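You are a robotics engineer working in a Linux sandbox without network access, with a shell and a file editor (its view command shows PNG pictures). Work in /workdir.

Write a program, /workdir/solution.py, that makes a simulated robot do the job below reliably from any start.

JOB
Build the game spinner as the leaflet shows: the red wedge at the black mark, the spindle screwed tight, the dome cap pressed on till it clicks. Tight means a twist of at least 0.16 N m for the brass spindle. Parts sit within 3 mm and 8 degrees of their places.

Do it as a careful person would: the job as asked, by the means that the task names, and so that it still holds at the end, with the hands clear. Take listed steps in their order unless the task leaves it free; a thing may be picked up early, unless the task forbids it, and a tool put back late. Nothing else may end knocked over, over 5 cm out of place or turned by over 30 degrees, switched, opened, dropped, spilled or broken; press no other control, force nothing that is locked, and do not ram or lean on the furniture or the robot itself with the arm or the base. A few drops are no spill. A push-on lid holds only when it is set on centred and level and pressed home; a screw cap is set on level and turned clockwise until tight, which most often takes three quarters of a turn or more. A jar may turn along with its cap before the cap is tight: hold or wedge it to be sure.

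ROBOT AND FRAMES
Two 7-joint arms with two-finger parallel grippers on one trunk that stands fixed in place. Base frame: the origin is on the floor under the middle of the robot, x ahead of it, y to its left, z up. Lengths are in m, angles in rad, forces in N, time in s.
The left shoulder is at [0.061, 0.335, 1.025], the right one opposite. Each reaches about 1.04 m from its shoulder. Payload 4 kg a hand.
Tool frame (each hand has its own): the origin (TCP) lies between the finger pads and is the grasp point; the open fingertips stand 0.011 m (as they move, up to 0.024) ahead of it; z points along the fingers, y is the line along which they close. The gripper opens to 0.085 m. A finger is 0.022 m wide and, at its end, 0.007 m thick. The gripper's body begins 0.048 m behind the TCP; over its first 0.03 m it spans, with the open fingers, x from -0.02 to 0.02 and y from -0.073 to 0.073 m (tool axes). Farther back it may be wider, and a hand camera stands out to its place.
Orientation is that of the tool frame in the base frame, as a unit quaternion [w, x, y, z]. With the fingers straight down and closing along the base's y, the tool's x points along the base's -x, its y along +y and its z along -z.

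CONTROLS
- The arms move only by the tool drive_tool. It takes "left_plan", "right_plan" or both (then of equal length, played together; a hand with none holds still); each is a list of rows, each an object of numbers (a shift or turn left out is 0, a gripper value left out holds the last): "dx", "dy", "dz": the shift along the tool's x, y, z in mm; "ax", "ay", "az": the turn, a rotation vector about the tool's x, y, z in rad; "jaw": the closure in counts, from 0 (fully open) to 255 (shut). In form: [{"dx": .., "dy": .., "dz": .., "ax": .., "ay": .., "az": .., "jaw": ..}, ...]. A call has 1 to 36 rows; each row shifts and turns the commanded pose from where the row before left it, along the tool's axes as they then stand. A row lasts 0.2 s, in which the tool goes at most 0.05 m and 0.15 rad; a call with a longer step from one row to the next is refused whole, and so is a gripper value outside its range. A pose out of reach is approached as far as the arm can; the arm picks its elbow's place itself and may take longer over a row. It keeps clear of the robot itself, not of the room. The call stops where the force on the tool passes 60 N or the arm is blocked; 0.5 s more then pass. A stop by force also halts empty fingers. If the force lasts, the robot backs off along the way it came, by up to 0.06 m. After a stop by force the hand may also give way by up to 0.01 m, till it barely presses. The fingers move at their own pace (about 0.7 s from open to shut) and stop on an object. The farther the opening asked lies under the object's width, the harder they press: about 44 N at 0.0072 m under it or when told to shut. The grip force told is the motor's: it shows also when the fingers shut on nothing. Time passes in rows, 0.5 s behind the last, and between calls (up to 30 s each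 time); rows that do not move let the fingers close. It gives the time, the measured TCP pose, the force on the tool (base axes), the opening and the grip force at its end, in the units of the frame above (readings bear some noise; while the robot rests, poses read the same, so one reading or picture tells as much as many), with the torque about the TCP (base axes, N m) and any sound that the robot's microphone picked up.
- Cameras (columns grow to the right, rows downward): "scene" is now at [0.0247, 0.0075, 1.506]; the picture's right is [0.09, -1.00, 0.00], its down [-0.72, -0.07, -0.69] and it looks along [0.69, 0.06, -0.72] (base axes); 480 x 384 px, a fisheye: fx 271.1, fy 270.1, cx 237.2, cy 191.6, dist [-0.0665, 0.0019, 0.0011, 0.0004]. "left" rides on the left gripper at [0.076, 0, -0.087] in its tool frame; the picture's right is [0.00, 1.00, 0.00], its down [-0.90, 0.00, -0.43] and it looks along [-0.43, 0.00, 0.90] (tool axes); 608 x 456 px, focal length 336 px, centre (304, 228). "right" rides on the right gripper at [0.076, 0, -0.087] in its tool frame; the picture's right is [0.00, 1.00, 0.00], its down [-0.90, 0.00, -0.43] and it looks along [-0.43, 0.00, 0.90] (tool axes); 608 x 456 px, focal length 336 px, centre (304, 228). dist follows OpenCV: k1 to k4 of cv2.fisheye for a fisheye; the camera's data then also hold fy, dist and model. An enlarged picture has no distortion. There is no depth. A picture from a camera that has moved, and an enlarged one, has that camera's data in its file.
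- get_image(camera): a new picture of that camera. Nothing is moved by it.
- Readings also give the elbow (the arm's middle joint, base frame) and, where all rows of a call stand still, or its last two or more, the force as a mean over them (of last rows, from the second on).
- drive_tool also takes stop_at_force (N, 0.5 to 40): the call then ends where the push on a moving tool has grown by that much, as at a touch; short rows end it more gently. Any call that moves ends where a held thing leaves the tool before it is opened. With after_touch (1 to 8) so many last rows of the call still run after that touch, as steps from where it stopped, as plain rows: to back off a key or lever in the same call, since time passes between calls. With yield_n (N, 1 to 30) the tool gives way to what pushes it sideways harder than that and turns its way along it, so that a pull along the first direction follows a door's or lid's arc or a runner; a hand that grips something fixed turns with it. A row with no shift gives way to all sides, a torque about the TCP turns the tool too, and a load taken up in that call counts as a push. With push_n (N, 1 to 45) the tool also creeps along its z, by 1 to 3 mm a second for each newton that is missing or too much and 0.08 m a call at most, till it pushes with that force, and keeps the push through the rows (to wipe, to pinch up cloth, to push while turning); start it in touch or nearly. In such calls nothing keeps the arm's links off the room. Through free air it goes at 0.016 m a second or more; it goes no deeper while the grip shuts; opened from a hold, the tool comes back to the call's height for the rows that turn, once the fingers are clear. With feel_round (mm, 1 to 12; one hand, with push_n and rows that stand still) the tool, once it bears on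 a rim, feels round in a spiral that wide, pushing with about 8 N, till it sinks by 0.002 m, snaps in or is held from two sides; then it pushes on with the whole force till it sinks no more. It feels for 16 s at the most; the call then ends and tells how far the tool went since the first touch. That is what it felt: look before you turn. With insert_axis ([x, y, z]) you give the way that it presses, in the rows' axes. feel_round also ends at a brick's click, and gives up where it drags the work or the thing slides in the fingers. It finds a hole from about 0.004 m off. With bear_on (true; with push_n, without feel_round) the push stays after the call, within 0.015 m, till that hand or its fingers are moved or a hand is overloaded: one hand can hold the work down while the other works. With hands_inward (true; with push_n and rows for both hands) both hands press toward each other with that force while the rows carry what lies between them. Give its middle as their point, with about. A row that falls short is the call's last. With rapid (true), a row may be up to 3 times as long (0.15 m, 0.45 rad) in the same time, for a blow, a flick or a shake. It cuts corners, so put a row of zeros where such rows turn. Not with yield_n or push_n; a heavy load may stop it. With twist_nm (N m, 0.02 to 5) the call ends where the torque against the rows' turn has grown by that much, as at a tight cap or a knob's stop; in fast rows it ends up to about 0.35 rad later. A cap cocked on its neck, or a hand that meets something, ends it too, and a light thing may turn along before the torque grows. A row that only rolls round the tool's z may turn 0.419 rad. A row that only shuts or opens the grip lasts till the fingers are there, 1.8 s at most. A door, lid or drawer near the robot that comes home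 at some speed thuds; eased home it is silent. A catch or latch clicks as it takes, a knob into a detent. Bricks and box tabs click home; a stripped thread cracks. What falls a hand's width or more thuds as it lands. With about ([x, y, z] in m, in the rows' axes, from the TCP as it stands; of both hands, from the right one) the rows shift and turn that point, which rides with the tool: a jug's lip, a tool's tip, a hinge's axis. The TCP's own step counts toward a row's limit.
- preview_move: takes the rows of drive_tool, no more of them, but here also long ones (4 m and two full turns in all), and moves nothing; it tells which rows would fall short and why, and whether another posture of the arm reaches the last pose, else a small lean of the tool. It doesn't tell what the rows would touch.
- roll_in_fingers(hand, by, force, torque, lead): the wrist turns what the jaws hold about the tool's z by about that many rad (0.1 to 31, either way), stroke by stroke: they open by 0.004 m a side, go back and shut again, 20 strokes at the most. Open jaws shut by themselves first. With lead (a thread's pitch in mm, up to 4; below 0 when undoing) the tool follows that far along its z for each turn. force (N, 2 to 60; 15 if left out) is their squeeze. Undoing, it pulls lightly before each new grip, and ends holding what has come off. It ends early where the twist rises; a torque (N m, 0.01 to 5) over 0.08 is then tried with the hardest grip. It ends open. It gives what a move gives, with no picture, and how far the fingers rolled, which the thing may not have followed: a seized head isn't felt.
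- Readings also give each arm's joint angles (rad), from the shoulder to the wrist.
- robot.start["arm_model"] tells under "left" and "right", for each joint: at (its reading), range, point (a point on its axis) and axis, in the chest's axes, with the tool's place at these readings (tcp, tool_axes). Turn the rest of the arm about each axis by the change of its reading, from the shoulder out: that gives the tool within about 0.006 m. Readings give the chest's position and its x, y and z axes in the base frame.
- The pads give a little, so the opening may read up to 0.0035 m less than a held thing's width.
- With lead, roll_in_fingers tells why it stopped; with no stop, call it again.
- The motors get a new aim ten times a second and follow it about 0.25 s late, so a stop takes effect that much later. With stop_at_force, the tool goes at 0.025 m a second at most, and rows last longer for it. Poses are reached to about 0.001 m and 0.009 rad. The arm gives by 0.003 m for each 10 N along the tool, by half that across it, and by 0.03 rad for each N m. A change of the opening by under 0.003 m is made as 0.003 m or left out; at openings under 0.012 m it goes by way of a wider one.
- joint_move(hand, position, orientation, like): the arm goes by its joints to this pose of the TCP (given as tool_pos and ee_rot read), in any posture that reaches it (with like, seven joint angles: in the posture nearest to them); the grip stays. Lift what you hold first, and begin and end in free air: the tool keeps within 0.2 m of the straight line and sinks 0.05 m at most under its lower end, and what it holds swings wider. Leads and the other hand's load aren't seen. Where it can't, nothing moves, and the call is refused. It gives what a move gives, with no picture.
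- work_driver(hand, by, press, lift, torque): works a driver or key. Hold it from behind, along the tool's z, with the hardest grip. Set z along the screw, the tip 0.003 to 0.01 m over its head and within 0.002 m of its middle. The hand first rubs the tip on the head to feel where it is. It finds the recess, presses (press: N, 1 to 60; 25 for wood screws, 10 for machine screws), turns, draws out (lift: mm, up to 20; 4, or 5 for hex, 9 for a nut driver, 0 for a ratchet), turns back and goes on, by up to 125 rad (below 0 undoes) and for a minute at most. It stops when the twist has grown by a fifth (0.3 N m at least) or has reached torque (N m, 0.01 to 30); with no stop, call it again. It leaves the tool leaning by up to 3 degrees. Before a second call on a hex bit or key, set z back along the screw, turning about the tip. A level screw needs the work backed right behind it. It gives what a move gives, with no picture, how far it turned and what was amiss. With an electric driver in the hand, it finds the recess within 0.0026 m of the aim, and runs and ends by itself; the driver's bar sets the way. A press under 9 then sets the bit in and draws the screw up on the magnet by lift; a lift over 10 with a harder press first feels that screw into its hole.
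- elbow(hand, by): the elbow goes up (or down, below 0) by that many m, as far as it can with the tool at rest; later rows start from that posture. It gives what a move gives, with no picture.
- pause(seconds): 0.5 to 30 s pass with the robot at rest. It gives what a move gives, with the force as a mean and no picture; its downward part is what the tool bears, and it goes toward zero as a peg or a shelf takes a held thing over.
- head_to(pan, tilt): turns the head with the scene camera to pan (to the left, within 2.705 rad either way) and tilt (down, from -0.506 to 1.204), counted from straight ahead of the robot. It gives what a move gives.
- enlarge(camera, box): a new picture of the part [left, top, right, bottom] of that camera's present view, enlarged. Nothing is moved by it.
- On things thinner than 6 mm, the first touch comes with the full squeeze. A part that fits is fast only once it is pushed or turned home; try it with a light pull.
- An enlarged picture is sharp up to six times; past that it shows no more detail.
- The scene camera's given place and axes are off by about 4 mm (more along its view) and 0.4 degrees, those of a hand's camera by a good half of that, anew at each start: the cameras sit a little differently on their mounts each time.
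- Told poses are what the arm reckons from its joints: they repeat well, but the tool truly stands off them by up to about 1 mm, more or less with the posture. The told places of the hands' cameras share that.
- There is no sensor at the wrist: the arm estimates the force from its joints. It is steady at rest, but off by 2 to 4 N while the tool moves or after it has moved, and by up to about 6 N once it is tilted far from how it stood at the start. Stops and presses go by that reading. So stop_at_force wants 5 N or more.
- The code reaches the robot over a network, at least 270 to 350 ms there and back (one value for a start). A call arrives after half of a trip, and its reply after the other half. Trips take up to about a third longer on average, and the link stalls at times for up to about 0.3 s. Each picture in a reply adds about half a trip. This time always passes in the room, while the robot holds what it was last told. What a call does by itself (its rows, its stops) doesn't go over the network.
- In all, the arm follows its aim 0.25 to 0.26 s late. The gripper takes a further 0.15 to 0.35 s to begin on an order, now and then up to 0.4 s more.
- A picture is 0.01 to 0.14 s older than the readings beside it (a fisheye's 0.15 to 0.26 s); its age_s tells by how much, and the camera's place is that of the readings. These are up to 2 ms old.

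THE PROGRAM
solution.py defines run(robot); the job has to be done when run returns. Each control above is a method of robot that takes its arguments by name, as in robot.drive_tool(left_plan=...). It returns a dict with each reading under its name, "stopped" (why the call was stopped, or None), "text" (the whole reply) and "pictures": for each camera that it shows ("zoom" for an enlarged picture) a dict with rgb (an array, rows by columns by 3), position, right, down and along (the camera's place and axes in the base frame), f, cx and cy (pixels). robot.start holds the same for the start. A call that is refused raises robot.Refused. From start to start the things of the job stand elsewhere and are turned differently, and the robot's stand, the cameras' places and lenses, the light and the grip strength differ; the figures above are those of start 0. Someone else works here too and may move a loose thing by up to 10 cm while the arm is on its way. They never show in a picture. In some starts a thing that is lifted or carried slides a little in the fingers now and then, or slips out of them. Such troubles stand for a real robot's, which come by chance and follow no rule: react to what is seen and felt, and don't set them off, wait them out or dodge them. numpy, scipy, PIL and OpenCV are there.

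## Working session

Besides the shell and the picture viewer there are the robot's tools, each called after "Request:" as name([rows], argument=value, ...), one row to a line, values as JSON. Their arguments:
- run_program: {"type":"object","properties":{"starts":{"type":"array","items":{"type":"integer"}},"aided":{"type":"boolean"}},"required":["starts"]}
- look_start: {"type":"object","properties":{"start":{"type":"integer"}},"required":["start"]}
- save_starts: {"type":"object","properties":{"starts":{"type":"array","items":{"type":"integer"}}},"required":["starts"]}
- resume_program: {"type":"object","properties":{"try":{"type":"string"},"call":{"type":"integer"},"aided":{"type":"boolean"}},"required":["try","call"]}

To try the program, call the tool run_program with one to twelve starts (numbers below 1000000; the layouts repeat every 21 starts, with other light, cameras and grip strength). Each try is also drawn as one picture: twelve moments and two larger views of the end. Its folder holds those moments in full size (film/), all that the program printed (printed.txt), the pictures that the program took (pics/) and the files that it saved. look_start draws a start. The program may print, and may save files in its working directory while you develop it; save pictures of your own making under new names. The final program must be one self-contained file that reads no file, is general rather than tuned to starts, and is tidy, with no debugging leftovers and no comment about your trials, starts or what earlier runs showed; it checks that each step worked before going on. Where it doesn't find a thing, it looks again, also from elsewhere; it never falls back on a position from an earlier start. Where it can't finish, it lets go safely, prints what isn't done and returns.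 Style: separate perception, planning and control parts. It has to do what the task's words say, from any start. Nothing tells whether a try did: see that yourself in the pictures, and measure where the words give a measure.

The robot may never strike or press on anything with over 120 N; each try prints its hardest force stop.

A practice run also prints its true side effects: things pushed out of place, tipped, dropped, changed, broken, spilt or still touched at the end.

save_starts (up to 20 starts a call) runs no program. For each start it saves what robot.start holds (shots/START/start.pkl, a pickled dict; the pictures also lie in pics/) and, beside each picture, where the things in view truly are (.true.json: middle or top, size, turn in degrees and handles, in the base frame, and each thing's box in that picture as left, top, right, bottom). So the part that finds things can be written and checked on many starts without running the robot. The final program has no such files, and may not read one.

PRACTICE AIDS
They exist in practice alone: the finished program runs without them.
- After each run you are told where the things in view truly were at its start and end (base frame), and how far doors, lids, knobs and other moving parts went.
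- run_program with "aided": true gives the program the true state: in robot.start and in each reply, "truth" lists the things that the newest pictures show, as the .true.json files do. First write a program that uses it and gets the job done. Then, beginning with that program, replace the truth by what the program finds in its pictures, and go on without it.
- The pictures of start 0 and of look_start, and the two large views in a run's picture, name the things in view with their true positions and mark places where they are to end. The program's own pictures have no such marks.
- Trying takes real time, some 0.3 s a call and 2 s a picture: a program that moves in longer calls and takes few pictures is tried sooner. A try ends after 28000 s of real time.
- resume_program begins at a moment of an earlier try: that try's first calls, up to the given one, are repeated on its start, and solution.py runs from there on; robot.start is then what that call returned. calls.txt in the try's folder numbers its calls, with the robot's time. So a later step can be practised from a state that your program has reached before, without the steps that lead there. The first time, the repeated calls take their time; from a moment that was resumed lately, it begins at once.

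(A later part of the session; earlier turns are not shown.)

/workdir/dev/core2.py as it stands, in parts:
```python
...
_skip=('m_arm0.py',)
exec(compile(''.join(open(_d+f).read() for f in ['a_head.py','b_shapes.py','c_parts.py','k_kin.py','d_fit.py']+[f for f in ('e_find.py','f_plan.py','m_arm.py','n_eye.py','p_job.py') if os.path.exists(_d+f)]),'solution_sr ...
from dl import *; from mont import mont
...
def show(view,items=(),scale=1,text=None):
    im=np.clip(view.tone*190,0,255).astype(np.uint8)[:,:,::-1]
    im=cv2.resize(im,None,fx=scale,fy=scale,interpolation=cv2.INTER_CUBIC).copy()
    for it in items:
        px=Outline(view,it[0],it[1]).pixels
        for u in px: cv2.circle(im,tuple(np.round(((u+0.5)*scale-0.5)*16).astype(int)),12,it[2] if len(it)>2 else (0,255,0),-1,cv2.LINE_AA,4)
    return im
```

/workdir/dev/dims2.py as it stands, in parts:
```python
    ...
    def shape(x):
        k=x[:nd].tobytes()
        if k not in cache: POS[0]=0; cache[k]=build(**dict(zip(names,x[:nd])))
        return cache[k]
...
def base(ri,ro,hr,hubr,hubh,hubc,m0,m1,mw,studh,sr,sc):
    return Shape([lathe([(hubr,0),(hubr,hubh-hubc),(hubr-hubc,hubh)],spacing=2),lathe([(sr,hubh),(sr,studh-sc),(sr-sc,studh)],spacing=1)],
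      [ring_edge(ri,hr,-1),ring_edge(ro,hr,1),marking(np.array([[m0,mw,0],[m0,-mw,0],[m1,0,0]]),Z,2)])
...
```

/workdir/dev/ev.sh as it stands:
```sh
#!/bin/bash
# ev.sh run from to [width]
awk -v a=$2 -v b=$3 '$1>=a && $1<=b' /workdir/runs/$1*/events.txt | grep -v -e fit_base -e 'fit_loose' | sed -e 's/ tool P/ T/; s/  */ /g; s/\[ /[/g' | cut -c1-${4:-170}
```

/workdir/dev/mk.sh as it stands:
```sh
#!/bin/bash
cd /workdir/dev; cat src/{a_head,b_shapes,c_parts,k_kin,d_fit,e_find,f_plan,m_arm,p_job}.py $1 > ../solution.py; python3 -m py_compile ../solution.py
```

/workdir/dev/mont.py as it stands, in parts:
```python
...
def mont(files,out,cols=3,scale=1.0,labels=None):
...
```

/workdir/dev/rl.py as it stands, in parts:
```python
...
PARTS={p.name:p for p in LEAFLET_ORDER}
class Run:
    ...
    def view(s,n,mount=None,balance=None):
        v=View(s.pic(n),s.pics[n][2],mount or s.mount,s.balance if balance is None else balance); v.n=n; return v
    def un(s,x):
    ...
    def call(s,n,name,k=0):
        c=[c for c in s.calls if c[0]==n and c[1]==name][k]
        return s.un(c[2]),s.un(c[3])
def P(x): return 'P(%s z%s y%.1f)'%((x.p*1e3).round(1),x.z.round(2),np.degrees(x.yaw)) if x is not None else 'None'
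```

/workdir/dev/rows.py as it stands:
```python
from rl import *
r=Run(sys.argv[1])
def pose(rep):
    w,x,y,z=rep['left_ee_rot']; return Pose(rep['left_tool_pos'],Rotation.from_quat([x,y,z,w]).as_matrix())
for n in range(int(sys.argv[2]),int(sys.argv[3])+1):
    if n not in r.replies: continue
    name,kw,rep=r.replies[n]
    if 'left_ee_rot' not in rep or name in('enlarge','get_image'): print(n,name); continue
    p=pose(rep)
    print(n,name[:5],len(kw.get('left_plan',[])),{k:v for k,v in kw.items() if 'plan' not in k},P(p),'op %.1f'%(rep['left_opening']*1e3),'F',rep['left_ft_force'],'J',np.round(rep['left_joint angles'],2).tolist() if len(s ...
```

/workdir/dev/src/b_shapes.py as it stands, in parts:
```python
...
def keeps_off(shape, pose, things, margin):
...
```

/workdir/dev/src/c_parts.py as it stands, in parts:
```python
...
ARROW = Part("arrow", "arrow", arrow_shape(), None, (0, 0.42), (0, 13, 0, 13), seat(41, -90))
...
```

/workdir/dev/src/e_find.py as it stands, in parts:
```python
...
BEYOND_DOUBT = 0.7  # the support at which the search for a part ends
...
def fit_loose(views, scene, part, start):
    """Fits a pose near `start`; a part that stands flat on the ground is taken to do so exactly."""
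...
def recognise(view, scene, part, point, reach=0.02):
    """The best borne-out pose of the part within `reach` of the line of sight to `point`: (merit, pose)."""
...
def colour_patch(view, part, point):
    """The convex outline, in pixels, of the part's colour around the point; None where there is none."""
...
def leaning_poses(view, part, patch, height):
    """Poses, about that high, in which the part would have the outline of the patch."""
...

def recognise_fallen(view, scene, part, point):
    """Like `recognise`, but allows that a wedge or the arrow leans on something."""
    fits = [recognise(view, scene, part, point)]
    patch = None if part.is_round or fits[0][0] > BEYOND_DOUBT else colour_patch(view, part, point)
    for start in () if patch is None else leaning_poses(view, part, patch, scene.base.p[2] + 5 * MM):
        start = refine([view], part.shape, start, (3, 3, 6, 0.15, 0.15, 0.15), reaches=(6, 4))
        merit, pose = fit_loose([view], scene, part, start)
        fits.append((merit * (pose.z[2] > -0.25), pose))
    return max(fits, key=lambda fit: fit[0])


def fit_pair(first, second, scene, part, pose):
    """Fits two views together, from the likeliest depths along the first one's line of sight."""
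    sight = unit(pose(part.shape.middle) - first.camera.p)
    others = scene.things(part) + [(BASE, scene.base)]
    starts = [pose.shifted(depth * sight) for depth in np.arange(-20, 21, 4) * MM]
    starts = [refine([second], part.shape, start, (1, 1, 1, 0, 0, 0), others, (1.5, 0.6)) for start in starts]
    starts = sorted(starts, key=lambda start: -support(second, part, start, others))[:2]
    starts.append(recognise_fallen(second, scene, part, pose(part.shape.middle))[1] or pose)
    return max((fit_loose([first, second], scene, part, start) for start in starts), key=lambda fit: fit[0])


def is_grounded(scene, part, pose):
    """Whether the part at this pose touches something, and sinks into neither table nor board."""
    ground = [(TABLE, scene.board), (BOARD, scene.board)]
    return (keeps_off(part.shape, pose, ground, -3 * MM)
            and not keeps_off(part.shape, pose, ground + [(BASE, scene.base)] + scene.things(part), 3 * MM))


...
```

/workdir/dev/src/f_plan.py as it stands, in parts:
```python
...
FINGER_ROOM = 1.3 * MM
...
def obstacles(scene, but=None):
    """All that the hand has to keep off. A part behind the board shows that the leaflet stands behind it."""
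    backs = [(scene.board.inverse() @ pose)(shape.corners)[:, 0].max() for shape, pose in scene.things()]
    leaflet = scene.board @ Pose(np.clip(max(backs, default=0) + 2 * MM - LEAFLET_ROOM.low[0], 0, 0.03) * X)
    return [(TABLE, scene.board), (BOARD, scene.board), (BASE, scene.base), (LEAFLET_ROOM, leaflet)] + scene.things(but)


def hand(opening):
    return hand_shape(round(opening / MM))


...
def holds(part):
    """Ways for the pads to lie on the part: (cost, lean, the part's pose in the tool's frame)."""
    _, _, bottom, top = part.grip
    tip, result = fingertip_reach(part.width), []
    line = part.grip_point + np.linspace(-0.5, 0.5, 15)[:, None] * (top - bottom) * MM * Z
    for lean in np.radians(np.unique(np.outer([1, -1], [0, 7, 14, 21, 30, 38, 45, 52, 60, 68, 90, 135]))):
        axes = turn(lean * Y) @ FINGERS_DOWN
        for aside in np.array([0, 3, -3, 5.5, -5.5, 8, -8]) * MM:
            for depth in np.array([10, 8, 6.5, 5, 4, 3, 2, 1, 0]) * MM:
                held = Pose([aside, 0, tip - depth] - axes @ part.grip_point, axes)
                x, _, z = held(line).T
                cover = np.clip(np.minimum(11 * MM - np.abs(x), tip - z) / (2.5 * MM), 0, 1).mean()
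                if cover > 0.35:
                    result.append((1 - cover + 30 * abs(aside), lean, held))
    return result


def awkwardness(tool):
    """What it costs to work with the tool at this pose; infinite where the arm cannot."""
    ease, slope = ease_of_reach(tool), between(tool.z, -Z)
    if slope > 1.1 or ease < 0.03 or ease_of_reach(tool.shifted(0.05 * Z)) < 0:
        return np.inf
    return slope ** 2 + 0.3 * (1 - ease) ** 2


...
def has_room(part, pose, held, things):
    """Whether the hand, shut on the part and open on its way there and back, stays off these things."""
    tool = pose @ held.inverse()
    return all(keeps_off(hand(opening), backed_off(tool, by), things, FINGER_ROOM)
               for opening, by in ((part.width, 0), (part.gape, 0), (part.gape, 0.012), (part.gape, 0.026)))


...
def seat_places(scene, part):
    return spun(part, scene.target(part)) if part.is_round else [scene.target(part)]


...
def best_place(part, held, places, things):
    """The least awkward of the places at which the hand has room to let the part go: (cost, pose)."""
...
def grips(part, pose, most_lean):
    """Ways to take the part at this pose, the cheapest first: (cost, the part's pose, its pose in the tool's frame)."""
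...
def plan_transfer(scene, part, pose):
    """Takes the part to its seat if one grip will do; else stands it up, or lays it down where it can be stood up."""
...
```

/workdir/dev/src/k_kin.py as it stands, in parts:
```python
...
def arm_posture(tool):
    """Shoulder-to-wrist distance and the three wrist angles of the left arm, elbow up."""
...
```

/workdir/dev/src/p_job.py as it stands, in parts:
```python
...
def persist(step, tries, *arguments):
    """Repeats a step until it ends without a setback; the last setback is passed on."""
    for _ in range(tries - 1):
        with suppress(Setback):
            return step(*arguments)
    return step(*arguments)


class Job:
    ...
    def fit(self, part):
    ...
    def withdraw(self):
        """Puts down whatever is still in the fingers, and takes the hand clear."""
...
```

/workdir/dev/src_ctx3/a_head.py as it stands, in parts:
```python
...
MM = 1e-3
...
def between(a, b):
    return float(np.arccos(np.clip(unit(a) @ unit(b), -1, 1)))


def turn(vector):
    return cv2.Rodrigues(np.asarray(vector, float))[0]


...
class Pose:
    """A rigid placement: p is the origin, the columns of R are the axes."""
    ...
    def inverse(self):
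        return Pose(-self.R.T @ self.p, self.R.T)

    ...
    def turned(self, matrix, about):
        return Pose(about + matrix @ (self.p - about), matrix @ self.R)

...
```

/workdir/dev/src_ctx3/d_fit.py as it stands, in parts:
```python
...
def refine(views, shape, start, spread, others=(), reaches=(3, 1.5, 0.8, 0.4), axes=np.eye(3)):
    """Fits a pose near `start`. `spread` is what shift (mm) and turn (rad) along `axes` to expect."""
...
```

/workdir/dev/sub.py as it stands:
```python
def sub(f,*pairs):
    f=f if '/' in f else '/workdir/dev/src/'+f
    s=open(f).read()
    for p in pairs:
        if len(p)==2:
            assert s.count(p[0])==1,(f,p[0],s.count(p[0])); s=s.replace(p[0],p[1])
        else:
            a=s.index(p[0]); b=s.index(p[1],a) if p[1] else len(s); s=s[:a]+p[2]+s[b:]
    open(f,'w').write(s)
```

```bash
cd /workdir/dev; ./ev.sh 021_start54 505 540 200; ./ev.sh 021_start53 608 616 200; cat > _v.py <<'EOF'
from rl import *
r=Run('021_start54'); ims=[];lab=[]
for n in range(511,560):
    if n in r.pics and len(ims)<12: ims.append(show(r.view(n))); lab.append(str(n))
mont(ims,'m.png',4,0.6,lab)
EOF
python3 _v.py
```

```text
 508 DROPPED at P([573.2 515. 871.4] z[0. -0. 1.] y-90.1)
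 510 !! insert: the part is not in the fingers
 510 ==== arrow
 513 recognise_fallen ['arrow'] -> (0.063, P([639.7 461.7 831.1] z[-0.85 0.53 0. ] y-122.5)) (1.0s)
 513 measure ['arrow'] -> None T([653.2 412.7 908. ] z[-0. -0.46 -0.89] y89.6) open 0.0
 516 sightings ['arrow'] -> ([908. 798. 756.]) (1.4s)
 517 recognise_fallen ['arrow'] -> (0.046, P([833.8 702.6 797.2] z[0.18 0.55 0.81] y-96.8)) (0.9s)
 519 sightings ['arrow'] -> ([562. 404. 789.], [230. 446. 756.], [570. 436. 767.], [528. 418. 789.], [642. 492. 767.], [518. 436. 756.]) (5.2s)
 520 recognise_fallen ['arrow'] -> (0.154, P([552.7 411.5 771.1] z[-0.32 -0.9 0.31] y-115.6)) (1.0s)
 521 recognise_fallen ['arrow'] -> (0.231, P([263.5 423.1 785.5] z[-0.73 0.01 0.68] y22.8)) (1.0s)
 522 recognise_fallen ['arrow'] -> (0.095, P([562.2 404.7 782.5] z[0. 0. 1.] y-113.7)) (1.0s)
 523 recognise_fallen ['arrow'] -> (0.132, P([551.9 410.7 775.9] z[0.16 -0.92 0.35] y-108.1)) (1.1s)
 524 recognise_fallen ['arrow'] -> (0.326, P([563.3 437.5 814.3] z[0.74 0.54 0.4 ] y-118.2)) (0.9s)
 525 recognise_fallen ['arrow'] -> (0.130, P([551.4 409.7 776.4] z[0.18 -0.92 0.35] y-107.8)) (1.0s)
 527 sightings ['arrow'] -> ([672. -34. 756.], [718. -24. 756.], [774. 18. 756.], [654. -10. 756.], [564. 442. 767.], [824. 18. 756.], [626. -34. 756.], [852. 18. 756.], [746. -22. 756.], [724. 18. 75
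 528 recognise_fallen ['arrow'] -> (0.127, P([650. 26.3 924.2] z[-0.32 0.32 0.89] y37.3)) (1.2s)
 529 recognise_fallen ['arrow'] -> (0.109, P([713.8 -21.1 749.5] z[0. 0. 1.] y6.1)) (1.2s)
 530 recognise_fallen ['arrow'] -> (0.078, P([774.4 19.5 749.5] z[0. 0. 1.] y179.9)) (1.1s)
 531 recognise_fallen ['arrow'] -> (0.100, P([649.2 -5.5 749.4] z[0. 0. 1.] y180.0)) (1.3s)
 532 recognise_fallen ['arrow'] -> (0.083, P([565.6 429.6 782.5] z[0. 0. 1.] y71.0)) (0.9s)
 533 recognise_fallen ['arrow'] -> (0.130, P([819. 1.1 749.3] z[-0.03 -0.08 1. ] y139.3)) (0.4s)
 534 recognise_fallen ['arrow'] -> (0.088, P([623.8 -34.2 749.5] z[0. 0. 1.] y167.3)) (1.2s)
 537 sightings ['arrow'] -> ([578. 514. 767.], [574. 550. 767.], [568. 396. 789.], [642. 478. 767.], [662. 468. 767.], [604. 468. 767.], [552. 522. 767.], [576. 592. 767.], [710. 474. 767.], [628. 500
 538 recognise_fallen ['arrow'] -> (0.645, P([577.8 514.3 766.1] z[0.04 0.04 1. ] y-88.4)) (1.1s)
 539 recognise_fallen ['arrow'] -> (0.108, P([581.7 542.3 760.5] z[0. 0. 1.] y101.6)) (1.3s)
 540 recognise_fallen ['arrow'] -> (0.131, P([566.3 396.8 782.5] z[0. 0. 1.] y77.4)) (1.0s)
 609 DROPPED at P([677.3 306.4 871.9] z[-0. 0. 1.] y53.3)
 611 !! insert: the part is not in the fingers
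 611 ==== dome cap
 611 !! measure: there is no place to look from
 613 sightings ['dome cap'] -> () (0.8s)
 615 sightings ['dome cap'] -> ([669. 365. 796.], [622. 345. 796.], [635. 387. 794.], [620. 389. 794.], [620. 362. 795.], [635. 352. 796.], [649. 371. 797.]) (4.0s)
 616 recognise_fallen ['dome cap'] -> (0.535, P([671.7 356.7 794. ] z[-0.24 0.97 -0.04] y-92.2)) (0.4s)
```

View /workdir/dev/m.png

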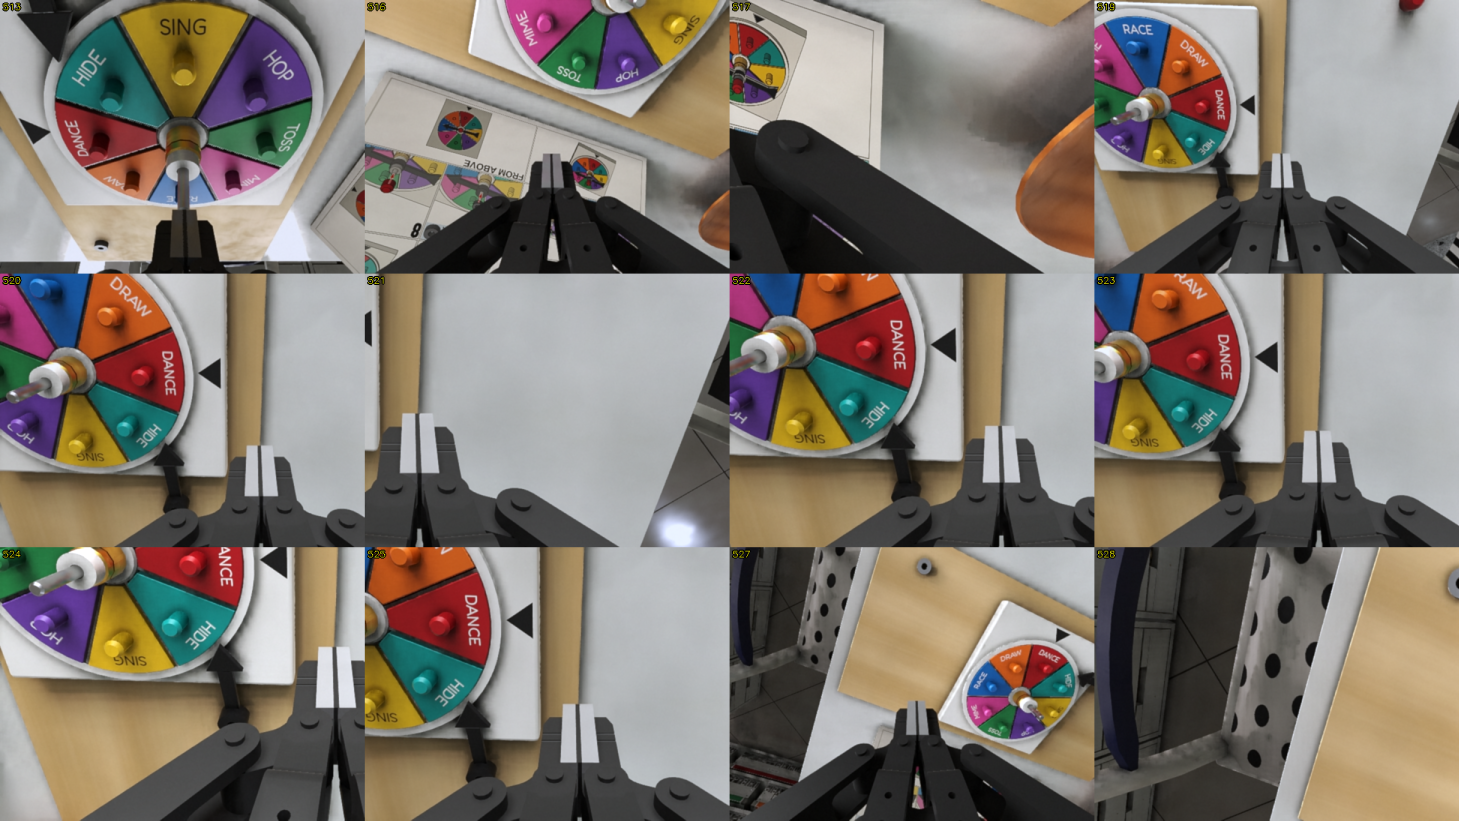

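```bash
cd /workdir/dev; awk '$1>=544 && $1<=640' ../runs/021_start54/events.txt | grep -e measure -e fit_pair -e 'fit_loose' -e 'fallen.*(0\.[4-9]' | sed 's/  */ /g' | cut -c1-170; cat > _v.py <<'EOF'
from rl import *
r=Run('021_start54'); ims=[];lab=[]
for c in r.calls:
    if 537<c[0]<640 and c[1] in('fit_pair','recognise_fallen'):
        a,(m,p)=r.call(c[0],c[1]); v=a[1] if c[1]=='fit_pair' else a[0]
        if (m>0.3 or c[1]=='fit_pair') and len(ims)<12: ims.append(show(v,[(ARROW.shape,p)])); lab.append('%d %s %.2f'%(c[0],c[1],m))
mont(ims,'m.png',4,0.6,lab)
EOF
python3 _v.py
```

```text
 546 fit_loose ['arrow'] -> (0.229, P([578.3 514.1 765.9] z[-0.02 0.05 1. ] y-88.6)) (0.1s)
 548 fit_pair ['arrow'] -> (0.303, P([577.6 516.4 776.6] z[0.03 0.07 1. ] y-86.5)) (1.7s)
 548 measure ['arrow'] -> None tool P([584.9 502.3 893. ] z[ 0. -0.02 -1. ] y98.2) open 0.0
 574 recognise_fallen ['arrow'] -> (0.134, P([229.8 344.9 794.4] z[-0.01 1. -0.04] y-155.9)) (0.8s)
 576 recognise_fallen ['arrow'] -> (0.087, P([218.8 307.4 723.8] z[ 1. -0.03 -0.01] y-89.4)) (0.9s)
 579 recognise_fallen ['arrow'] -> (0.583, P([578. 514.1 766.2] z[0.01 0.01 1. ] y-88.3)) (1.2s)
 584 recognise_fallen ['arrow'] -> (0.194, P([575.7 600.1 761.6] z[ 0.1 -0.06 0.99] y-88.6)) (0.4s)
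 587 fit_loose ['arrow'] -> (0.241, P([579.1 514.4 760.5] z[0. 0. 1.] y-88.4)) (0.1s)
 589 fit_pair ['arrow'] -> (0.435, P([578.1 515.6 777. ] z[-0.01 0.14 0.99] y-88.6)) (1.8s)
 589 measure ['arrow'] -> None tool P([584.3 503.5 891.5] z[ 0.01 -0.02 -1. ] y98.0) open 0.0
 603 recognise_fallen ['arrow'] -> (0.148, P([704.5 19.1 749.4] z[0. 0. 1.] y179.9)) (0.9s)
 611 recognise_fallen ['arrow'] -> (0.194, P([230.8 792.2 749.4] z[0. 0. 1.] y-90.1)) (0.8s)
 612 recognise_fallen ['arrow'] -> (0.139, P([222.5 651.7 758.4] z[ 0.02 -0.64 0.77] y85.0)) (0.8s)
 615 recognise_fallen ['arrow'] -> (0.155, P([239.5 435.1 866.6] z[-0.4 0.13 0.91] y-89.5)) (0.8s)
 616 recognise_fallen ['arrow'] -> (0.114, P([211.8 730.2 851.4] z[0.16 0.42 0.89] y94.0)) (0.9s)
 623 recognise_fallen ['arrow'] -> (0.120, P([552.8 411. 772.3] z[-0.34 -0.89 0.3 ] y-115.3)) (0.9s)
 624 recognise_fallen ['arrow'] -> (0.238, P([259.1 437.4 780.7] z[-0.73 0. 0.68] y120.3)) (0.8s)
 625 recognise_fallen ['arrow'] -> (0.099, P([557.4 424.5 791.8] z[ 0.59 -0.05 0.81] y-114.3)) (0.8s)
 626 recognise_fallen ['arrow'] -> (0.165, P([544.6 393.1 815.6] z[-0.8 -0.59 0.12] y-118.2)) (0.9s)
 627 recognise_fallen ['arrow'] -> (0.307, P([562.9 437. 815.6] z[0.76 0.51 0.4 ] y-117.7)) (0.8s)
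 629 recognise_fallen ['arrow'] -> (0.185, P([261.3 436.1 782.9] z[-0.73 0. 0.68] y120.4)) (0.7s)
 632 recognise_fallen ['arrow'] -> (0.206, P([228.7 309.8 788.8] z[0.06 0.8 0.59] y-71.5)) (0.9s)
 633 recognise_fallen ['arrow'] -> (0.201, P([229.5 305.7 795.9] z[0.06 0.8 0.6 ] y-72.8)) (0.8s)
 634 recognise_fallen ['arrow'] -> (0.176, P([228.4 309.6 788.9] z[0.08 0.8 0.59] y-72.0)) (0.9s)
 635 recognise_fallen ['arrow'] -> (0.124, P([227.2 304.5 802.9] z[ 0.97 -0.26 0.03] y-74.1)) (0.9s)
 636 recognise_fallen ['arrow'] -> (0.106, P([221.2 313.6 789.4] z[ 0.14 0.98 -0.15] y90.7)) (0.7s)
 637 recognise_fallen ['arrow'] -> (0.067, P([208.1 230.4 926.5] z[0.57 0.02 0.82] y50.9)) (0.8s)
 638 recognise_fallen ['arrow'] -> (0.053, P([220. 204.7 932.9] z[0.31 0.26 0.91] y63.1)) (0.9s)
```

View /workdir/dev/m.png

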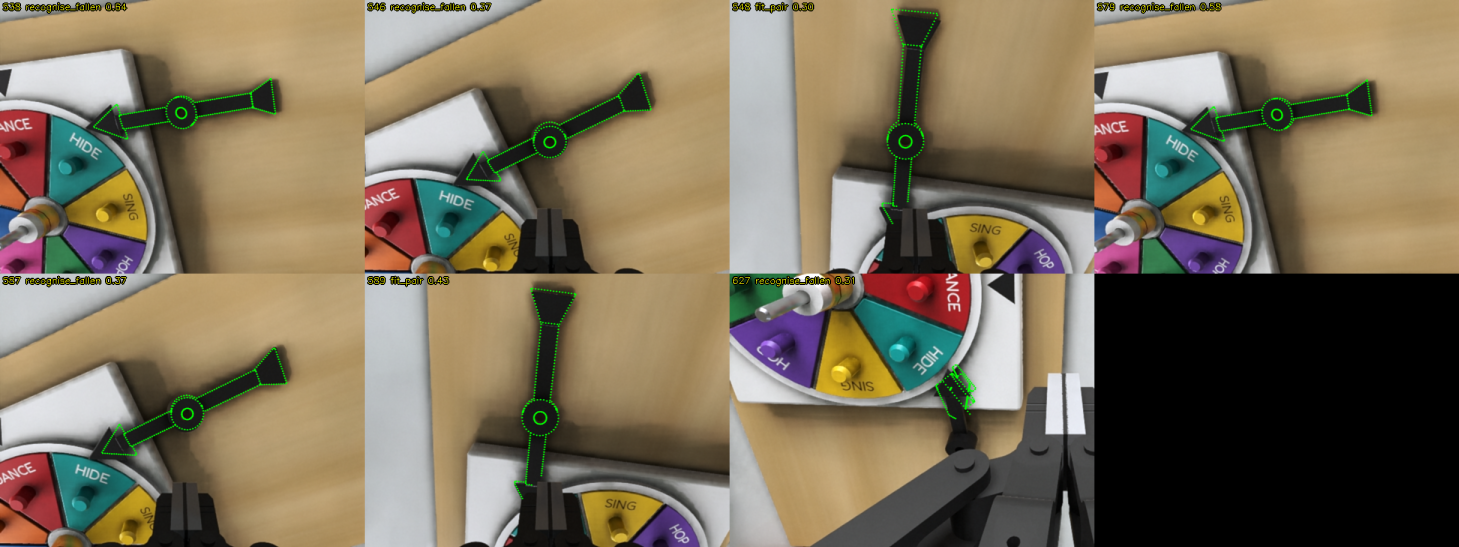

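```bash
cd /workdir/dev; cat > _e.py <<'EOF'
from sub import sub
sub('e_find.py',
('def recognise_fallen(view','def fit_pair','''def propped_poses(part, pose):
    """The pose with one side or another raised, as by the edge of the base."""
    corners = pose(part.shape.corners)
    return [pose.turned(turn(angle * np.cross(side, Z)), corners[np.argmin(corners @ side)])
            for side in (pose.x, -pose.x, pose.y, -pose.y) for angle in (0.13, 0.26)]


def recognise_fallen(view, scene, part, point):
    """Like `recognise`, but allows that a wedge or the arrow leans on something."""
    merit, pose = best = recognise(view, scene, part, point)
    if part.is_round or merit > BEYOND_DOUBT:
        return best
    patch = colour_patch(view, part, point)
    starts = propped_poses(part, pose) if pose else []
    starts += [] if patch is None else leaning_poses(view, part, patch, scene.base.p[2] + 5 * MM)
    starts = [refine([view], part.shape, start, (3, 3, 6, 0.15, 0.15, 0.15), reaches=(6, 4)) for start in starts]
    fits = [fit_loose([view], scene, part, start) for start in starts if start.z[2] > -0.25]
    return max([best] + fits, key=lambda fit: fit[0])


'''))
EOF
python3 _e.py; cat > _v.py <<'EOF'
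from rl import *
import time
r=Run('021_start54'); ims=[];lab=[]
for n in (538,546,579,587,524,522):
    a,_=r.call(n,'recognise_fallen'); t=time.time(); m,p=recognise_fallen(*a); print(n,round(m,2),P(p),round(time.time()-t,1))
    if n in (546,587):
        b,_=r.call(n+2,'fit_pair'); m,p=fit_pair(*b[:4],p); print(' pair',round(m,2),P(p),is_grounded(b[2],ARROW,p)); tr=plan_transfer(b[2],ARROW,p); print(tr and (tr.seating,P(tr.source@tr.held.inverse())))
EOF
python3 _v.py
```

```text
538 0.85 P([577.6 515.  776.2] z[-0.    0.18  0.98] y-88.7) 1.3
546 0.76 P([578.  514.9 776.3] z[-0.    0.19  0.98] y-88.6) 1.2
 pair 0.76 P([578.  514.8 776.2] z[-0.    0.19  0.98] y-88.7) True
None
579 0.83 P([577.7 514.8 776.1] z[-0.01  0.18  0.98] y-88.7) 1.3
587 0.75 P([578.2 514.8 776.1] z[-0.    0.18  0.98] y-88.6) 1.2
 pair 0.76 P([578.1 514.8 776.3] z[-0.    0.19  0.98] y-88.7) True
None
524 0.33 P([563.3 437.5 814.3] z[0.74 0.54 0.4 ] y-118.2) 1.0
522 0.1 P([562.2 404.7 782.5] z[0. 0. 1.] y-113.7) 1.1
```

```bash
cd /workdir/dev; cat > _v.py <<'EOF'
from rl import *
import time
r=Run('021_start54')
a,_=r.call(546,'recognise_fallen'); m,p=recognise_fallen(*a); sc=a[1]; part=ARROW
print({k.name:P(v) for k,v in sc.loose.items()})
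things=obstacles(sc,part); k=0
for cost,source,held in grips(part,p,0.95)[:3000]:
    if keeps_off(part.shape, held, [(hand(part.gape), Pose())], FINGER_ROOM):
        hr=has_room(part,source,held,things)
        k+=1
        if k<8: print(round(cost,2),hr,P(source@held.inverse()),best_place(part,held,seat_places(sc,part),things)[0],[i for i,t in enumerate(things) if not has_room(part,source,held,[t])])
print(k)
EOF
python3 _v.py
```

```text
{'collar': 'P([529.6 125.  760.8] z[0.09 0.03 1.  ] y-0.1)', 'dome cap': 'P([343.9 245.6 749.5] z[0. 0. 1.] y-0.1)'}
0.0 True P([578.  515.3 796.4] z[-0.    0.06 -1.  ] y91.3) inf []
0.0 True P([578.  515.3 796.4] z[-0.    0.06 -1.  ] y-88.7) inf []
0.0 True P([578.  516.9 796.4] z[-0.   -0.06 -1.  ] y91.3) inf []
0.0 True P([578.  516.9 796.4] z[-0.   -0.06 -1.  ] y-88.7) inf []
0.01 True P([577.6 517.  796.4] z[ 0.03 -0.07 -1.  ] y76.4) inf []
0.01 True P([577.6 517.  796.4] z[ 0.03 -0.07 -1.  ] y-103.6) inf []
0.01 True P([578.4 517.  796.4] z[-0.03 -0.07 -1.  ] y-73.8) inf []
1400
```

```bash
cd /workdir/dev; cat >> _v.py <<'EOF'
cost,source,held=grips(part,p,0.95)[0]; pl=seat_places(sc,part)[0]; tool=pl@held.inverse(); print(P(pl),P(tool),awkwardness(tool),arm_posture(tool),[i for i,t in enumerate(things) if not has_room(part,pl,held,[t])], [q.name for q in sc.fitted], np.linalg.det(p.R), p.R.T@p.R)
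EOF
python3 _v.py | tail -4
```

```text
1400
P([653.6 369.5 824.5] z[0. 0. 1.] y-90.3) P([653.6 366.2 844.4] z[ 0.    0.24 -0.97] y89.7) 0.059705014278194656 (np.float64(0.6058297698127327), np.float64(0.2753180812829335), 1.0924726341060447, np.float64(-1.7714425496771304)) [15] ['spindle', 'purple wedge', 'yellow wedge', 'teal wedge', 'red wedge', 'orange wedge', 'blue wedge', 'pink wedge', 'green wedge', 'bush'] 1.0000000000000002 [[ 1. -0.  0.]
 [-0.  1.  0.]
 [ 0.  0.  1.]]
```

```bash
cd /workdir/dev; cat > _e.py <<'EOF'
from sub import sub
sub('f_plan.py',
('''                if cover > 0.35:
                    result.append((1 - cover + 30 * abs(aside), lean, held))
''','''                reaches_below = held.inverse()(hand(part.width).corners)[:, 2].min() < FINGER_ROOM
                if cover > 0.35:
                    result.append((1 - cover + 30 * abs(aside) + 0.6 * reaches_below, lean, held))
'''))
EOF
python3 _e.py; cat > _v.py <<'EOF'
from rl import *
import time
r=Run('021_start54')
a,_=r.call(546,'recognise_fallen'); m,p=recognise_fallen(*a); sc=a[1]
t=time.time(); tr=plan_transfer(sc,ARROW,p); print(tr and (tr.seating,P(tr.source@tr.held.inverse())),time.time()-t)
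# all logged plans: same result?
def desc(tr):
    if tr is None: return 'NONE'
    a=tr.source@tr.held.inverse(); b=tr.goal@tr.held.inverse()
    return '%s%d/%d'%('S' if tr.seating else ('U' if tr.goal.tilt<0.9 else 'L'),np.degrees(between(a.z,-Z)).round(),np.degrees(between(b.z,-Z)).round())
import glob
n=0
for d in sorted(glob.glob('/workdir/runs/0[12][68901]_*')):
    if d.split('/')[-1][:3] not in ('016','018','020','021'): continue
    r=Run(d); o=[]
    for c in r.calls:
        if c[1]=='plan_transfer':
            a=r.un(c[2]); old=r.un(c[3])
            if a[2].tilt>0.01 or old is None or not old.seating or between((old.goal@old.held.inverse()).z,-Z)>0.05:
                t=time.time(); new=plan_transfer(*a); n+=1
                o.append('%s %s%s'%(a[1].name[:4],desc(old),'' if desc(old)==desc(new) else '->'+desc(new))+(' %.0fs'%(time.time()-t) if time.time()-t>4 else ''))
    print(d.split('/')[-1],' | '.join(o),flush=True)
EOF
python3 _v.py > o2.txt & python3 t_plan2.py > o1.txt; wait; cat o2.txt o1.txt
```

```text
(True, 'P([578.  519.5 801.1] z[ 0.   -0.19 -0.98] y-73.4)') 0.40632176399230957
016_start56 spin S39/52 | purp S21/21 | teal S14/14 | oran S7/7 | blue S14/14 | gree S14/14
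016_start58 spin S36/52 | purp S7/7
016_start61 spin L4/0->U32/60 | spin S38/52 | purp S14/14 | blue S7/7 | pink S1/0 | gree S7/7 | bush S14/14
016_start62 spin U31/60 | purp S21/21 | teal S14/14 | oran S7/7 | blue S14/14 | pink S7/7 | gree S21/21
018_start43 spin L12/0 | spin S38/52->S45/45 | purp S6/7 | coll S7/7 | dome S7/7
018_start44 spin S38/52 | purp S14/14 | teal S7/7 | blue S7/7 | gree S7/7
018_start45 spin S38/52 | purp S6/7 | blue S7/7 | gree S7/7 | dome S7/7->S0/0
018_start46 spin L19/0 | spin S38/52->S52/38 | purp S7/7 | coll S7/7 | dome S7/7
018_start47 spin S45/45->S52/38 | purp S7/7 | oran S1/0 | blue S7/7 | gree S7/7
018_start50 spin S45/45 | purp S14/14 | teal S7/7 | blue S7/7 | gree S7/7 | bush S21/30->S14/30
018_start59 spin S38/52->S52/38 | spin S60/30 | purp S21/21 | yell S1/0 | teal S7/7 | oran S1/0 | blue S14/14 | gree S14/14 | bush S22/30->S16/30
018_start79 spin S36/52 | purp S7/7 | coll U30/17 | dome S7/7
020_start48 spin U30/60 | purp S14/14 | purp S3/7 | teal S7/7 | blue S7/7 | gree S7/7
020_start51 spin S39/52 | purp S7/7 | purp S5/7 | yell S1/0 | teal S1/0 | blue S3/7 | blue S7/7 | gree S1/0 | bush NONE 26s | bush NONE 28s | bush NONE 27s | bush NONE 27s | bush NONE 26s
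020_start52 spin S43/52->S50/45 | purp S14/14 | purp S1/7 | yell S7/7 | oran S1/0 | blue S7/7 | gree S7/7 | gree S2/0
021_start53 spin S45/45->S52/38 | purp S21/21 | purp S6/7 | teal S7/7 | teal S1/0 | red  S2/7 | oran S7/7 | blue S14/14 | blue S17/14 | pink S13/7 | gree S14/14 | gree S4/30 | bush S2/0 | arro S1/0 | dome S38/52
021_start54 spin S38/52 | spin S45/45->S52/38 | purp S14/14 | yell S1/7 | teal S2/0 | red  S2/7 | oran S7/7 | blue S7/7 | blue S19/7 | pink S20/7 | gree S7/7 | gree S17/30 | bush S15/52 | bush U22/25
(0.3, 0.12) ['S52/38', 'S52/38', 'S40/52', 'L0/0', 'S40/52', 'S52/38', 'S52/38', 'S52/38'] 1.1
(0.32, 0.35) ['S52/38', 'S52/38', 'S52/38', 'U33/60', 'L15/0', 'L15/0', 'S52/38', 'S52/38'] 1.5
(0.42, 0.2) ['S45/45', 'S52/38', 'S52/38', 'U33/60', 'U33/60', 'S52/38', 'S52/38', 'S52/38'] 1.0
(0.5, 0.4) ['S38/52', 'S38/52', 'S52/38', 'S52/38', 'L0/0', 'S40/52', 'S52/38', 'S38/52'] 1.1
(0.52, 0.1) ['S38/52', 'S45/45', 'S47/45', 'L15/0', 'L0/0', 'L15/0', 'S47/45', 'S38/52'] 1.6
(0.4, 0.6) ['S52/38', 'S45/45', 'S52/38', 'S52/38', 'S40/52', 'L0/0', 'S52/38', 'S52/38'] 1.0
[-7.542  0.    28.39 ] [ 0.     0.    18.737]
collar L0/47 [ 8.     0.    16.063] 2.4
dome cap L45/45 [ 0.     0.    22.015] 1.4
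dome cap S38/52 [ 3.     0.    19.015] 1.2
dome cap S38/52 [ 3.     0.    19.015] 1.0
bush L22/25 [ 0.     0.    18.906] 5.8
bush S6/38 [ 8.     0.    21.906] 1.0
bush L21/17 [-8.     0.    21.906] 0.5
```

```bash
cd /workdir/dev; cat > _e.py <<'EOF'
from sub import sub
sub('f_plan.py',
('''held.inverse()(hand(part.width).corners)[:, 2].min() < FINGER_ROOM
''','''held.inverse()(tip * Z)[2] < FINGER_ROOM
'''))
EOF
python3 _e.py; python3 _v.py > o2.txt & python3 t_plan2.py > o1.txt; wait; head -1 o2.txt; grep -o '[a-z]* [A-Z0-9/]*->[A-Z0-9/]*' o2.txt; cat o1.txt
```

```text
(True, 'P([578.  519.5 801.1] z[ 0.   -0.19 -0.98] y-73.4)') 0.535855770111084
coll U30/17->U16/47
(0.3, 0.12) ['S38/52', 'S38/52', 'S40/52', 'L0/0', 'S40/52', 'S38/52', 'S38/52', 'S38/52'] 0.8
(0.32, 0.35) ['S38/52', 'S38/52', 'S38/52', 'U33/60', 'L15/0', 'L15/0', 'S38/52', 'S38/52'] 1.3
(0.42, 0.2) ['S38/52', 'S38/52', 'S38/52', 'U33/60', 'U33/60', 'S38/52', 'S38/52', 'S38/52'] 1.2
(0.5, 0.4) ['S38/52', 'S38/52', 'S38/52', 'S38/52', 'L0/0', 'S40/52', 'S38/52', 'S38/52'] 1.0
(0.52, 0.1) ['S38/52', 'S38/52', 'S47/45', 'L15/0', 'L0/0', 'L15/0', 'S47/45', 'S38/52'] 1.6
(0.4, 0.6) ['S38/52', 'S38/52', 'S38/52', 'S38/52', 'S40/52', 'L0/0', 'S38/52', 'S38/52'] 1.0
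[-9.653  0.    24.779] [ 0.     0.    17.237]
collar L0/47 [ 8.     0.    16.063] 1.7
dome cap L45/45 [ 0.     0.    22.015] 1.5
dome cap S38/52 [ 3.     0.    19.015] 0.9
dome cap S38/52 [ 3.     0.    19.015] 0.8
bush S60/30 [ 0.     0.    22.906] 2.9
bush S23/30 [ 0.     0.    22.906] 1.1
bush L21/17 [-5.5    0.    15.906] 0.7
```

```bash
cd /workdir/dev; cat > _e.py <<'EOF'
from sub import sub
sub('f_plan.py',
('''                reaches_below = held.inverse()(tip * Z)[2] < FINGER_ROOM
                if cover > 0.35:
                    result.append((1 - cover + 30 * abs(aside) + 0.6 * reaches_below, lean, held))
''','''                too_deep = abs(lean) < 0.6 and held.inverse()(tip * Z)[2] < FINGER_ROOM
                if cover > 0.35 and not too_deep:
                    result.append((1 - cover + 30 * abs(aside), lean, held))
'''))
EOF
python3 _e.py; python3 _v.py > o2.txt & python3 t_plan2.py > o1.txt; wait; head -1 o2.txt; grep -o '[a-z]* [A-Z0-9/]*->[A-Z0-9/]*' o2.txt; tail -7 o1.txt; cat > _v.py <<'EOF'
from rl import *
r=Run('020_start51')
for c in r.calls:
    if c[1]=='plan_transfer' and c[3] is None:
        a=r.un(c[2]); print(c[0],P(a[2]),P(a[0].base),{k.name:P(v) for k,v in a[0].loose.items()}); break
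EOF
python3 _v.py
```

```text
(True, 'P([578.  519.5 801.1] z[ 0.   -0.19 -0.98] y-73.4)') 0.7547109127044678
dome S7/7->S0/0
collar L0/47 [ 8.     0.    16.063] 2.5
dome cap L45/45 [ 0.     0.    22.015] 1.6
dome cap S38/52 [ 3.     0.    19.015] 1.0
dome cap S38/52 [ 3.     0.    19.015] 0.8
bush L22/25 [ 0.     0.    18.906] 5.9
bush S23/30 [ 0.     0.    22.906] 1.4
bush L21/17 [-5.5    0.    15.906] 0.7
1358 P([550.9 325.9 782.5] z[0. 0. 1.] y-0.0) P([604.2 369.4 783.3] z[0. 0. 1.] y-1.0) {'arrow': 'P([479.9 592.1 760.3] z[0. 0. 1.] y-90.4)', 'dome cap': 'P([357.8 243.1 749.3] z[0. 0. 1.] y0.1)', 'collar': 'P([382.9  91.7 749.4] z[0. 0. 1.] y0.3)', 'bush': 'P([550.9 325.9 782.5] z[0. 0. 1.] y-0.0)'}
```

```bash
cd /workdir/dev; grep '====' ../runs/021_start53/events.txt | tr '\n' ' '; cat > b1.py <<'EOF'
scene.base = Pose(scene.base.p + [0.012, -0.015, 0], turn(0.12 * Z) @ scene.base.R)
persist(job.fit, 3, PARTS['purple wedge'])
scene.base = Pose(scene.base.p + [-0.004, 0.005, 0], turn(-0.05 * Z) @ scene.base.R)
persist(job.fit, 3, PARTS['yellow wedge'])
scene.base = Pose(scene.base.p, turn(0.25 * Z) @ scene.base.R)
persist(job.fit, 3, PARTS['teal wedge'])
job.withdraw()
EOF
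python3 mkres.py 021_start53 112 b1.py
```

```text
  78 ==== spindle  112 ==== purple wedge  127 ==== purple wedge  149 ==== yellow wedge  166 ==== yellow wedge  195 ==== teal wedge  209 ==== teal wedge  234 ==== red wedge  249 ==== red wedge  269 ==== orange wedge  284 ==== orange wedge  315 ==== blue wedge  331 ==== blue wedge  367 ==== pink wedge  382 ==== pink wedge  409 ==== green wedge  423 ==== green wedge  445 ==== bush  461 ==== bush  496 ==== arrow  512 ==== arrow  546 ==== collar  562 ==== collar  595 ==== dome cap  611 ==== dome cap ['purple wedge', 'teal wedge', 'red wedge', 'orange wedge', 'blue wedge', 'arrow', 'yellow wedge', 'pink wedge', 'green wedge', 'bush', 'dome cap', 'collar'] 1
```

Request:
resume_program(try="021_start53", call=112)

```text
start 53: the program ran to its end; ended at 1042 s after 212 calls; force stops 0; side effects: spin field teal is still touched; picture: runs/022_start53/film.png
truly, at the start (base frame, m): spinner base middle [0.695, 0.37, 0.783], turned -90.0 degrees; red game wedge middle [0.687, 0.542, 0.774], turned -90.0 degrees; teal game wedge middle [0.792, 0.198, 0.774], turned -90.0 degrees; yellow game wedge middle [0.687, 0.102, 0.774], turned -90.0 degrees; purple game wedge middle [0.829, 0.633, 0.774], turned -94.0 degrees; green game wedge middle [0.792, 0.102, 0.774], turned -90.0 degrees; pink game wedge middle [0.687, 0.198, 0.774], turned -90.0 degrees; blue game wedge middle [0.792, 0.542, 0.774], turned -90.0 degrees; orange game wedge middle [0.687, 0.638, 0.774], turned -90.0 degrees; nylon bush middle [0.58, 0.171, 0.766], turned -90.0 degrees; spinner arrow middle [0.58, 0.592, 0.767], turned -90.0 degrees; top collar middle [0.392, 0.14, 0.754], turned 31.0 degrees; brass spindle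 middle [0.495, 0.178, 0.763], turned 93.0 degrees; dome cap middle [0.58, 0.079, 0.771], turned -90.0 degrees; spinner board middle [0.69, 0.37, 0.755], turned -90.0 degrees
truly, at the end (base frame, m): spinner base middle [0.695, 0.371, 0.783], turned -90.0 degrees; red game wedge middle [0.687, 0.542, 0.774], turned -90.0 degrees; teal game wedge middle [0.655, 0.403, 0.809], turned 61.0 degrees; yellow game wedge middle [0.705, 0.429, 0.796], turned 0.0 degrees; purple game wedge middle [0.746, 0.412, 0.796], turned -45.0 degrees; green game wedge middle [0.792, 0.102, 0.774], turned -90.0 degrees; pink game wedge middle [0.687, 0.198, 0.774], turned -90.0 degrees; orange game wedge middle [0.687, 0.638, 0.774], turned -90.0 degrees; spinner arrow middle [0.58, 0.592, 0.767], turned -90.0 degrees; brass spindle middle [0.705, 0.371, 0.825], turned 90.0 degrees; dome cap middle [0.58, 0.079, 0.771], turned -90.0 degrees; spinner board middle [0.69, 0.37, 0.755], turned -90.0 degrees; spinner leaflet middle [0.984, 0.37, 0.883], turned -90.0 degrees
44 yellow wedge find_base: drive_tool was refused: row 1 steps farther than a row can; nothing moved
118 teal wedge insert: the part does not go into its place
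164 teal wedge insert: the part does not go into its place
212 teal wedge insert: the part does not go into its place
Traceback (most recent call last):
  File "solution.py", line 1789, in run
    try: _run(rec)
         ~~~~^^^^^
  File "solution.py", line 1705, in run
    persist(job.fit, 3, PARTS['teal wedge'])
    ~~~~~~~^^^^^^^^^^^^^^^^^^^^^^^^^^^^^^^^^
  File "solution.py", line 1298, in persist
    return step(*arguments)
  File "solution.py", line 1762, in _fit2
    def _fit2(self, part): CUR[0] = part.name; _say('==== ' + part.name); return _fit(self, part)
                                                                                 ~~~~^^^^^^^^^^^^
  File "solution.py", line 1577, in fit
    self.bring_to_seat(part)
    ~~~~~~~~~~~~~~~~~~^^^^^^
  File "solution.py", line 1747, in wrapped
    try: r = fn(self, *a, **k)
             ~~^^^^^^^^^^^^^^^
  File "solution.py", line 1562, in bring_to_seat
    self.insert(transfer.goal)
    ~~~~~~~~~~~^^^^^^^^^^^^^^^
  File "solution.py", line 1747, in wrapped
    try: r = fn(self, *a, **k)
             ~~^^^^^^^^^^^^^^^
  File "solution.py", line 1534, in insert
    raise Setback("the part does not go into its place")
<run_path>.Setback: the part does not go into its place

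cpu 26 s
```

```bash
cd /workdir/dev; ./ev.sh 022 36 60 190; grep fit_base ../runs/022*/events.txt | sed 's/  */ /g' | cut -c1-110 | head -14; python3 rows.py 022 42 45 | cut -c1-250 | head -20
```

```text
 37 pick ['yellow wedge'] -> None T([692.9 101.4 810.7] z[0.01 0. -1. ] y-150.0) open 14.1
 40 fit_held ['yellow wedge'] -> P([55.1 32. 34. ] z[-0. 0. -1.] y-149.9) (0.1s)
 42 find_wheel [] -> [630. 437. 748.] (1.1s)
 44 !! find_base: drive_tool was refused: row 1 steps farther than a row can; nothing moved
 44 ==== yellow wedge
 46 fit_held ['yellow wedge'] -> P([55.2 31.9 34. ] z[-0. 0. -1.] y-149.9) (0.9s)
 48 lower [] -> True T([445.6 370.7 784.3] z[-0. 0.01 -1. ] y-119.7) open 14.1
 50 set_down [] -> None T([445. 369.8 816.1] z[-0. 0.01 -1. ] y-119.7) open 25.6
 52 recognise_fallen ['yellow wedge'] -> (0.702, P([390. 338.2 750. ] z[0. 0. 1.] y30.4)) (1.3s)
 52 measure ['yellow wedge'] -> P([390. 338.2 750. ] z[0. 0. 1.] y30.4) T([447.5 378.9 890.1] z[0.01 0.02 -1. ] y-119.8) open 25.6
 52 locate ['yellow wedge'] -> P([390. 338.2 750. ] z[0. 0. 1.] y30.4) T([447.5 378.9 890.1] z[0.01 0.02 -1. ] y-119.8) open 25.6
 52 plan_transfer ['yellow wedge'] -> T(src P([390. 338.2 750. ] z[0. 0. 1.] y30.4) held P([55.4 32. 34.3] z[0. 0. -1.] y-150.0) goal P([700.2 374.5 782.9] z[0. 0. 1.] y87.0) True) (0.4s)
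 54 fit_again ['yellow wedge'] -> P([389.9 338.7 750.1] z[-0. -0. 1.] y30.3) (0.0s)
 56 lower [] -> False T([444.9 370.7 784.7] z[-0. -0. -1.] y-119.8) open 25.6
 58 pick ['yellow wedge'] -> None T([445.9 371. 799.7] z[0. -0. -1.] y-119.8) open 14.1
 14 fit_base [] -> None (0.0s)
 20 fit_base [] -> P([704.4 369.5 783.8] z[0. 0. 1.] y-0.1) (0.0s)
 27 fit_base [] -> P([704.2 369.5 783.9] z[0. 0. 1.] y-0.1) (0.0s)
 41 fit_base [] -> None (0.0s)
 62 fit_base [] -> None (0.0s)
 74 fit_base [] -> P([704.6 370.1 783.7] z[0. 0. 1.] y-0.3) (0.0s)
 81 fit_base [] -> P([704.4 370.3 783.6] z[0. 0. 1.] y-0.3) (0.0s)
 95 fit_base [] -> P([704.7 370. 783.6] z[0. 0. 1.] y14.0) (0.0s)
 102 fit_base [] -> P([704.7 370. 783.6] z[0. 0. 1.] y14.0) (0.0s)
 106 fit_base [] -> P([704.6 370. 783.6] z[0. 0. 1.] y14.0) (0.0s)
 113 fit_base [] -> P([705.1 370.2 783.6] z[0. 0. 1.] y14.0) (0.0s)
 137 fit_base [] -> P([704.8 370.4 783.8] z[0. 0. 1.] y14.0) (0.0s)
 145 fit_base [] -> P([704.8 370.3 783.7] z[0. 0. 1.] y14.0) (0.0s)
 152 fit_base [] -> P([705.1 370.6 783.8] z[0. 0. 1.] y14.0) (0.0s)Traceback (most recent call last):
  File "/workdir/dev/rows.py", line 2, in <module>
    r=Run(sys.argv[1])
  File "/workdir/dev/rl.py", line 21, in __init__
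    if name=='start': s.pics[0]=(r['pictures']['left'],d+'/pics/000_left.png',op); continue
                                 ~~~~~~~~~~~~~^^^^^^^^
KeyError: 'left'
```

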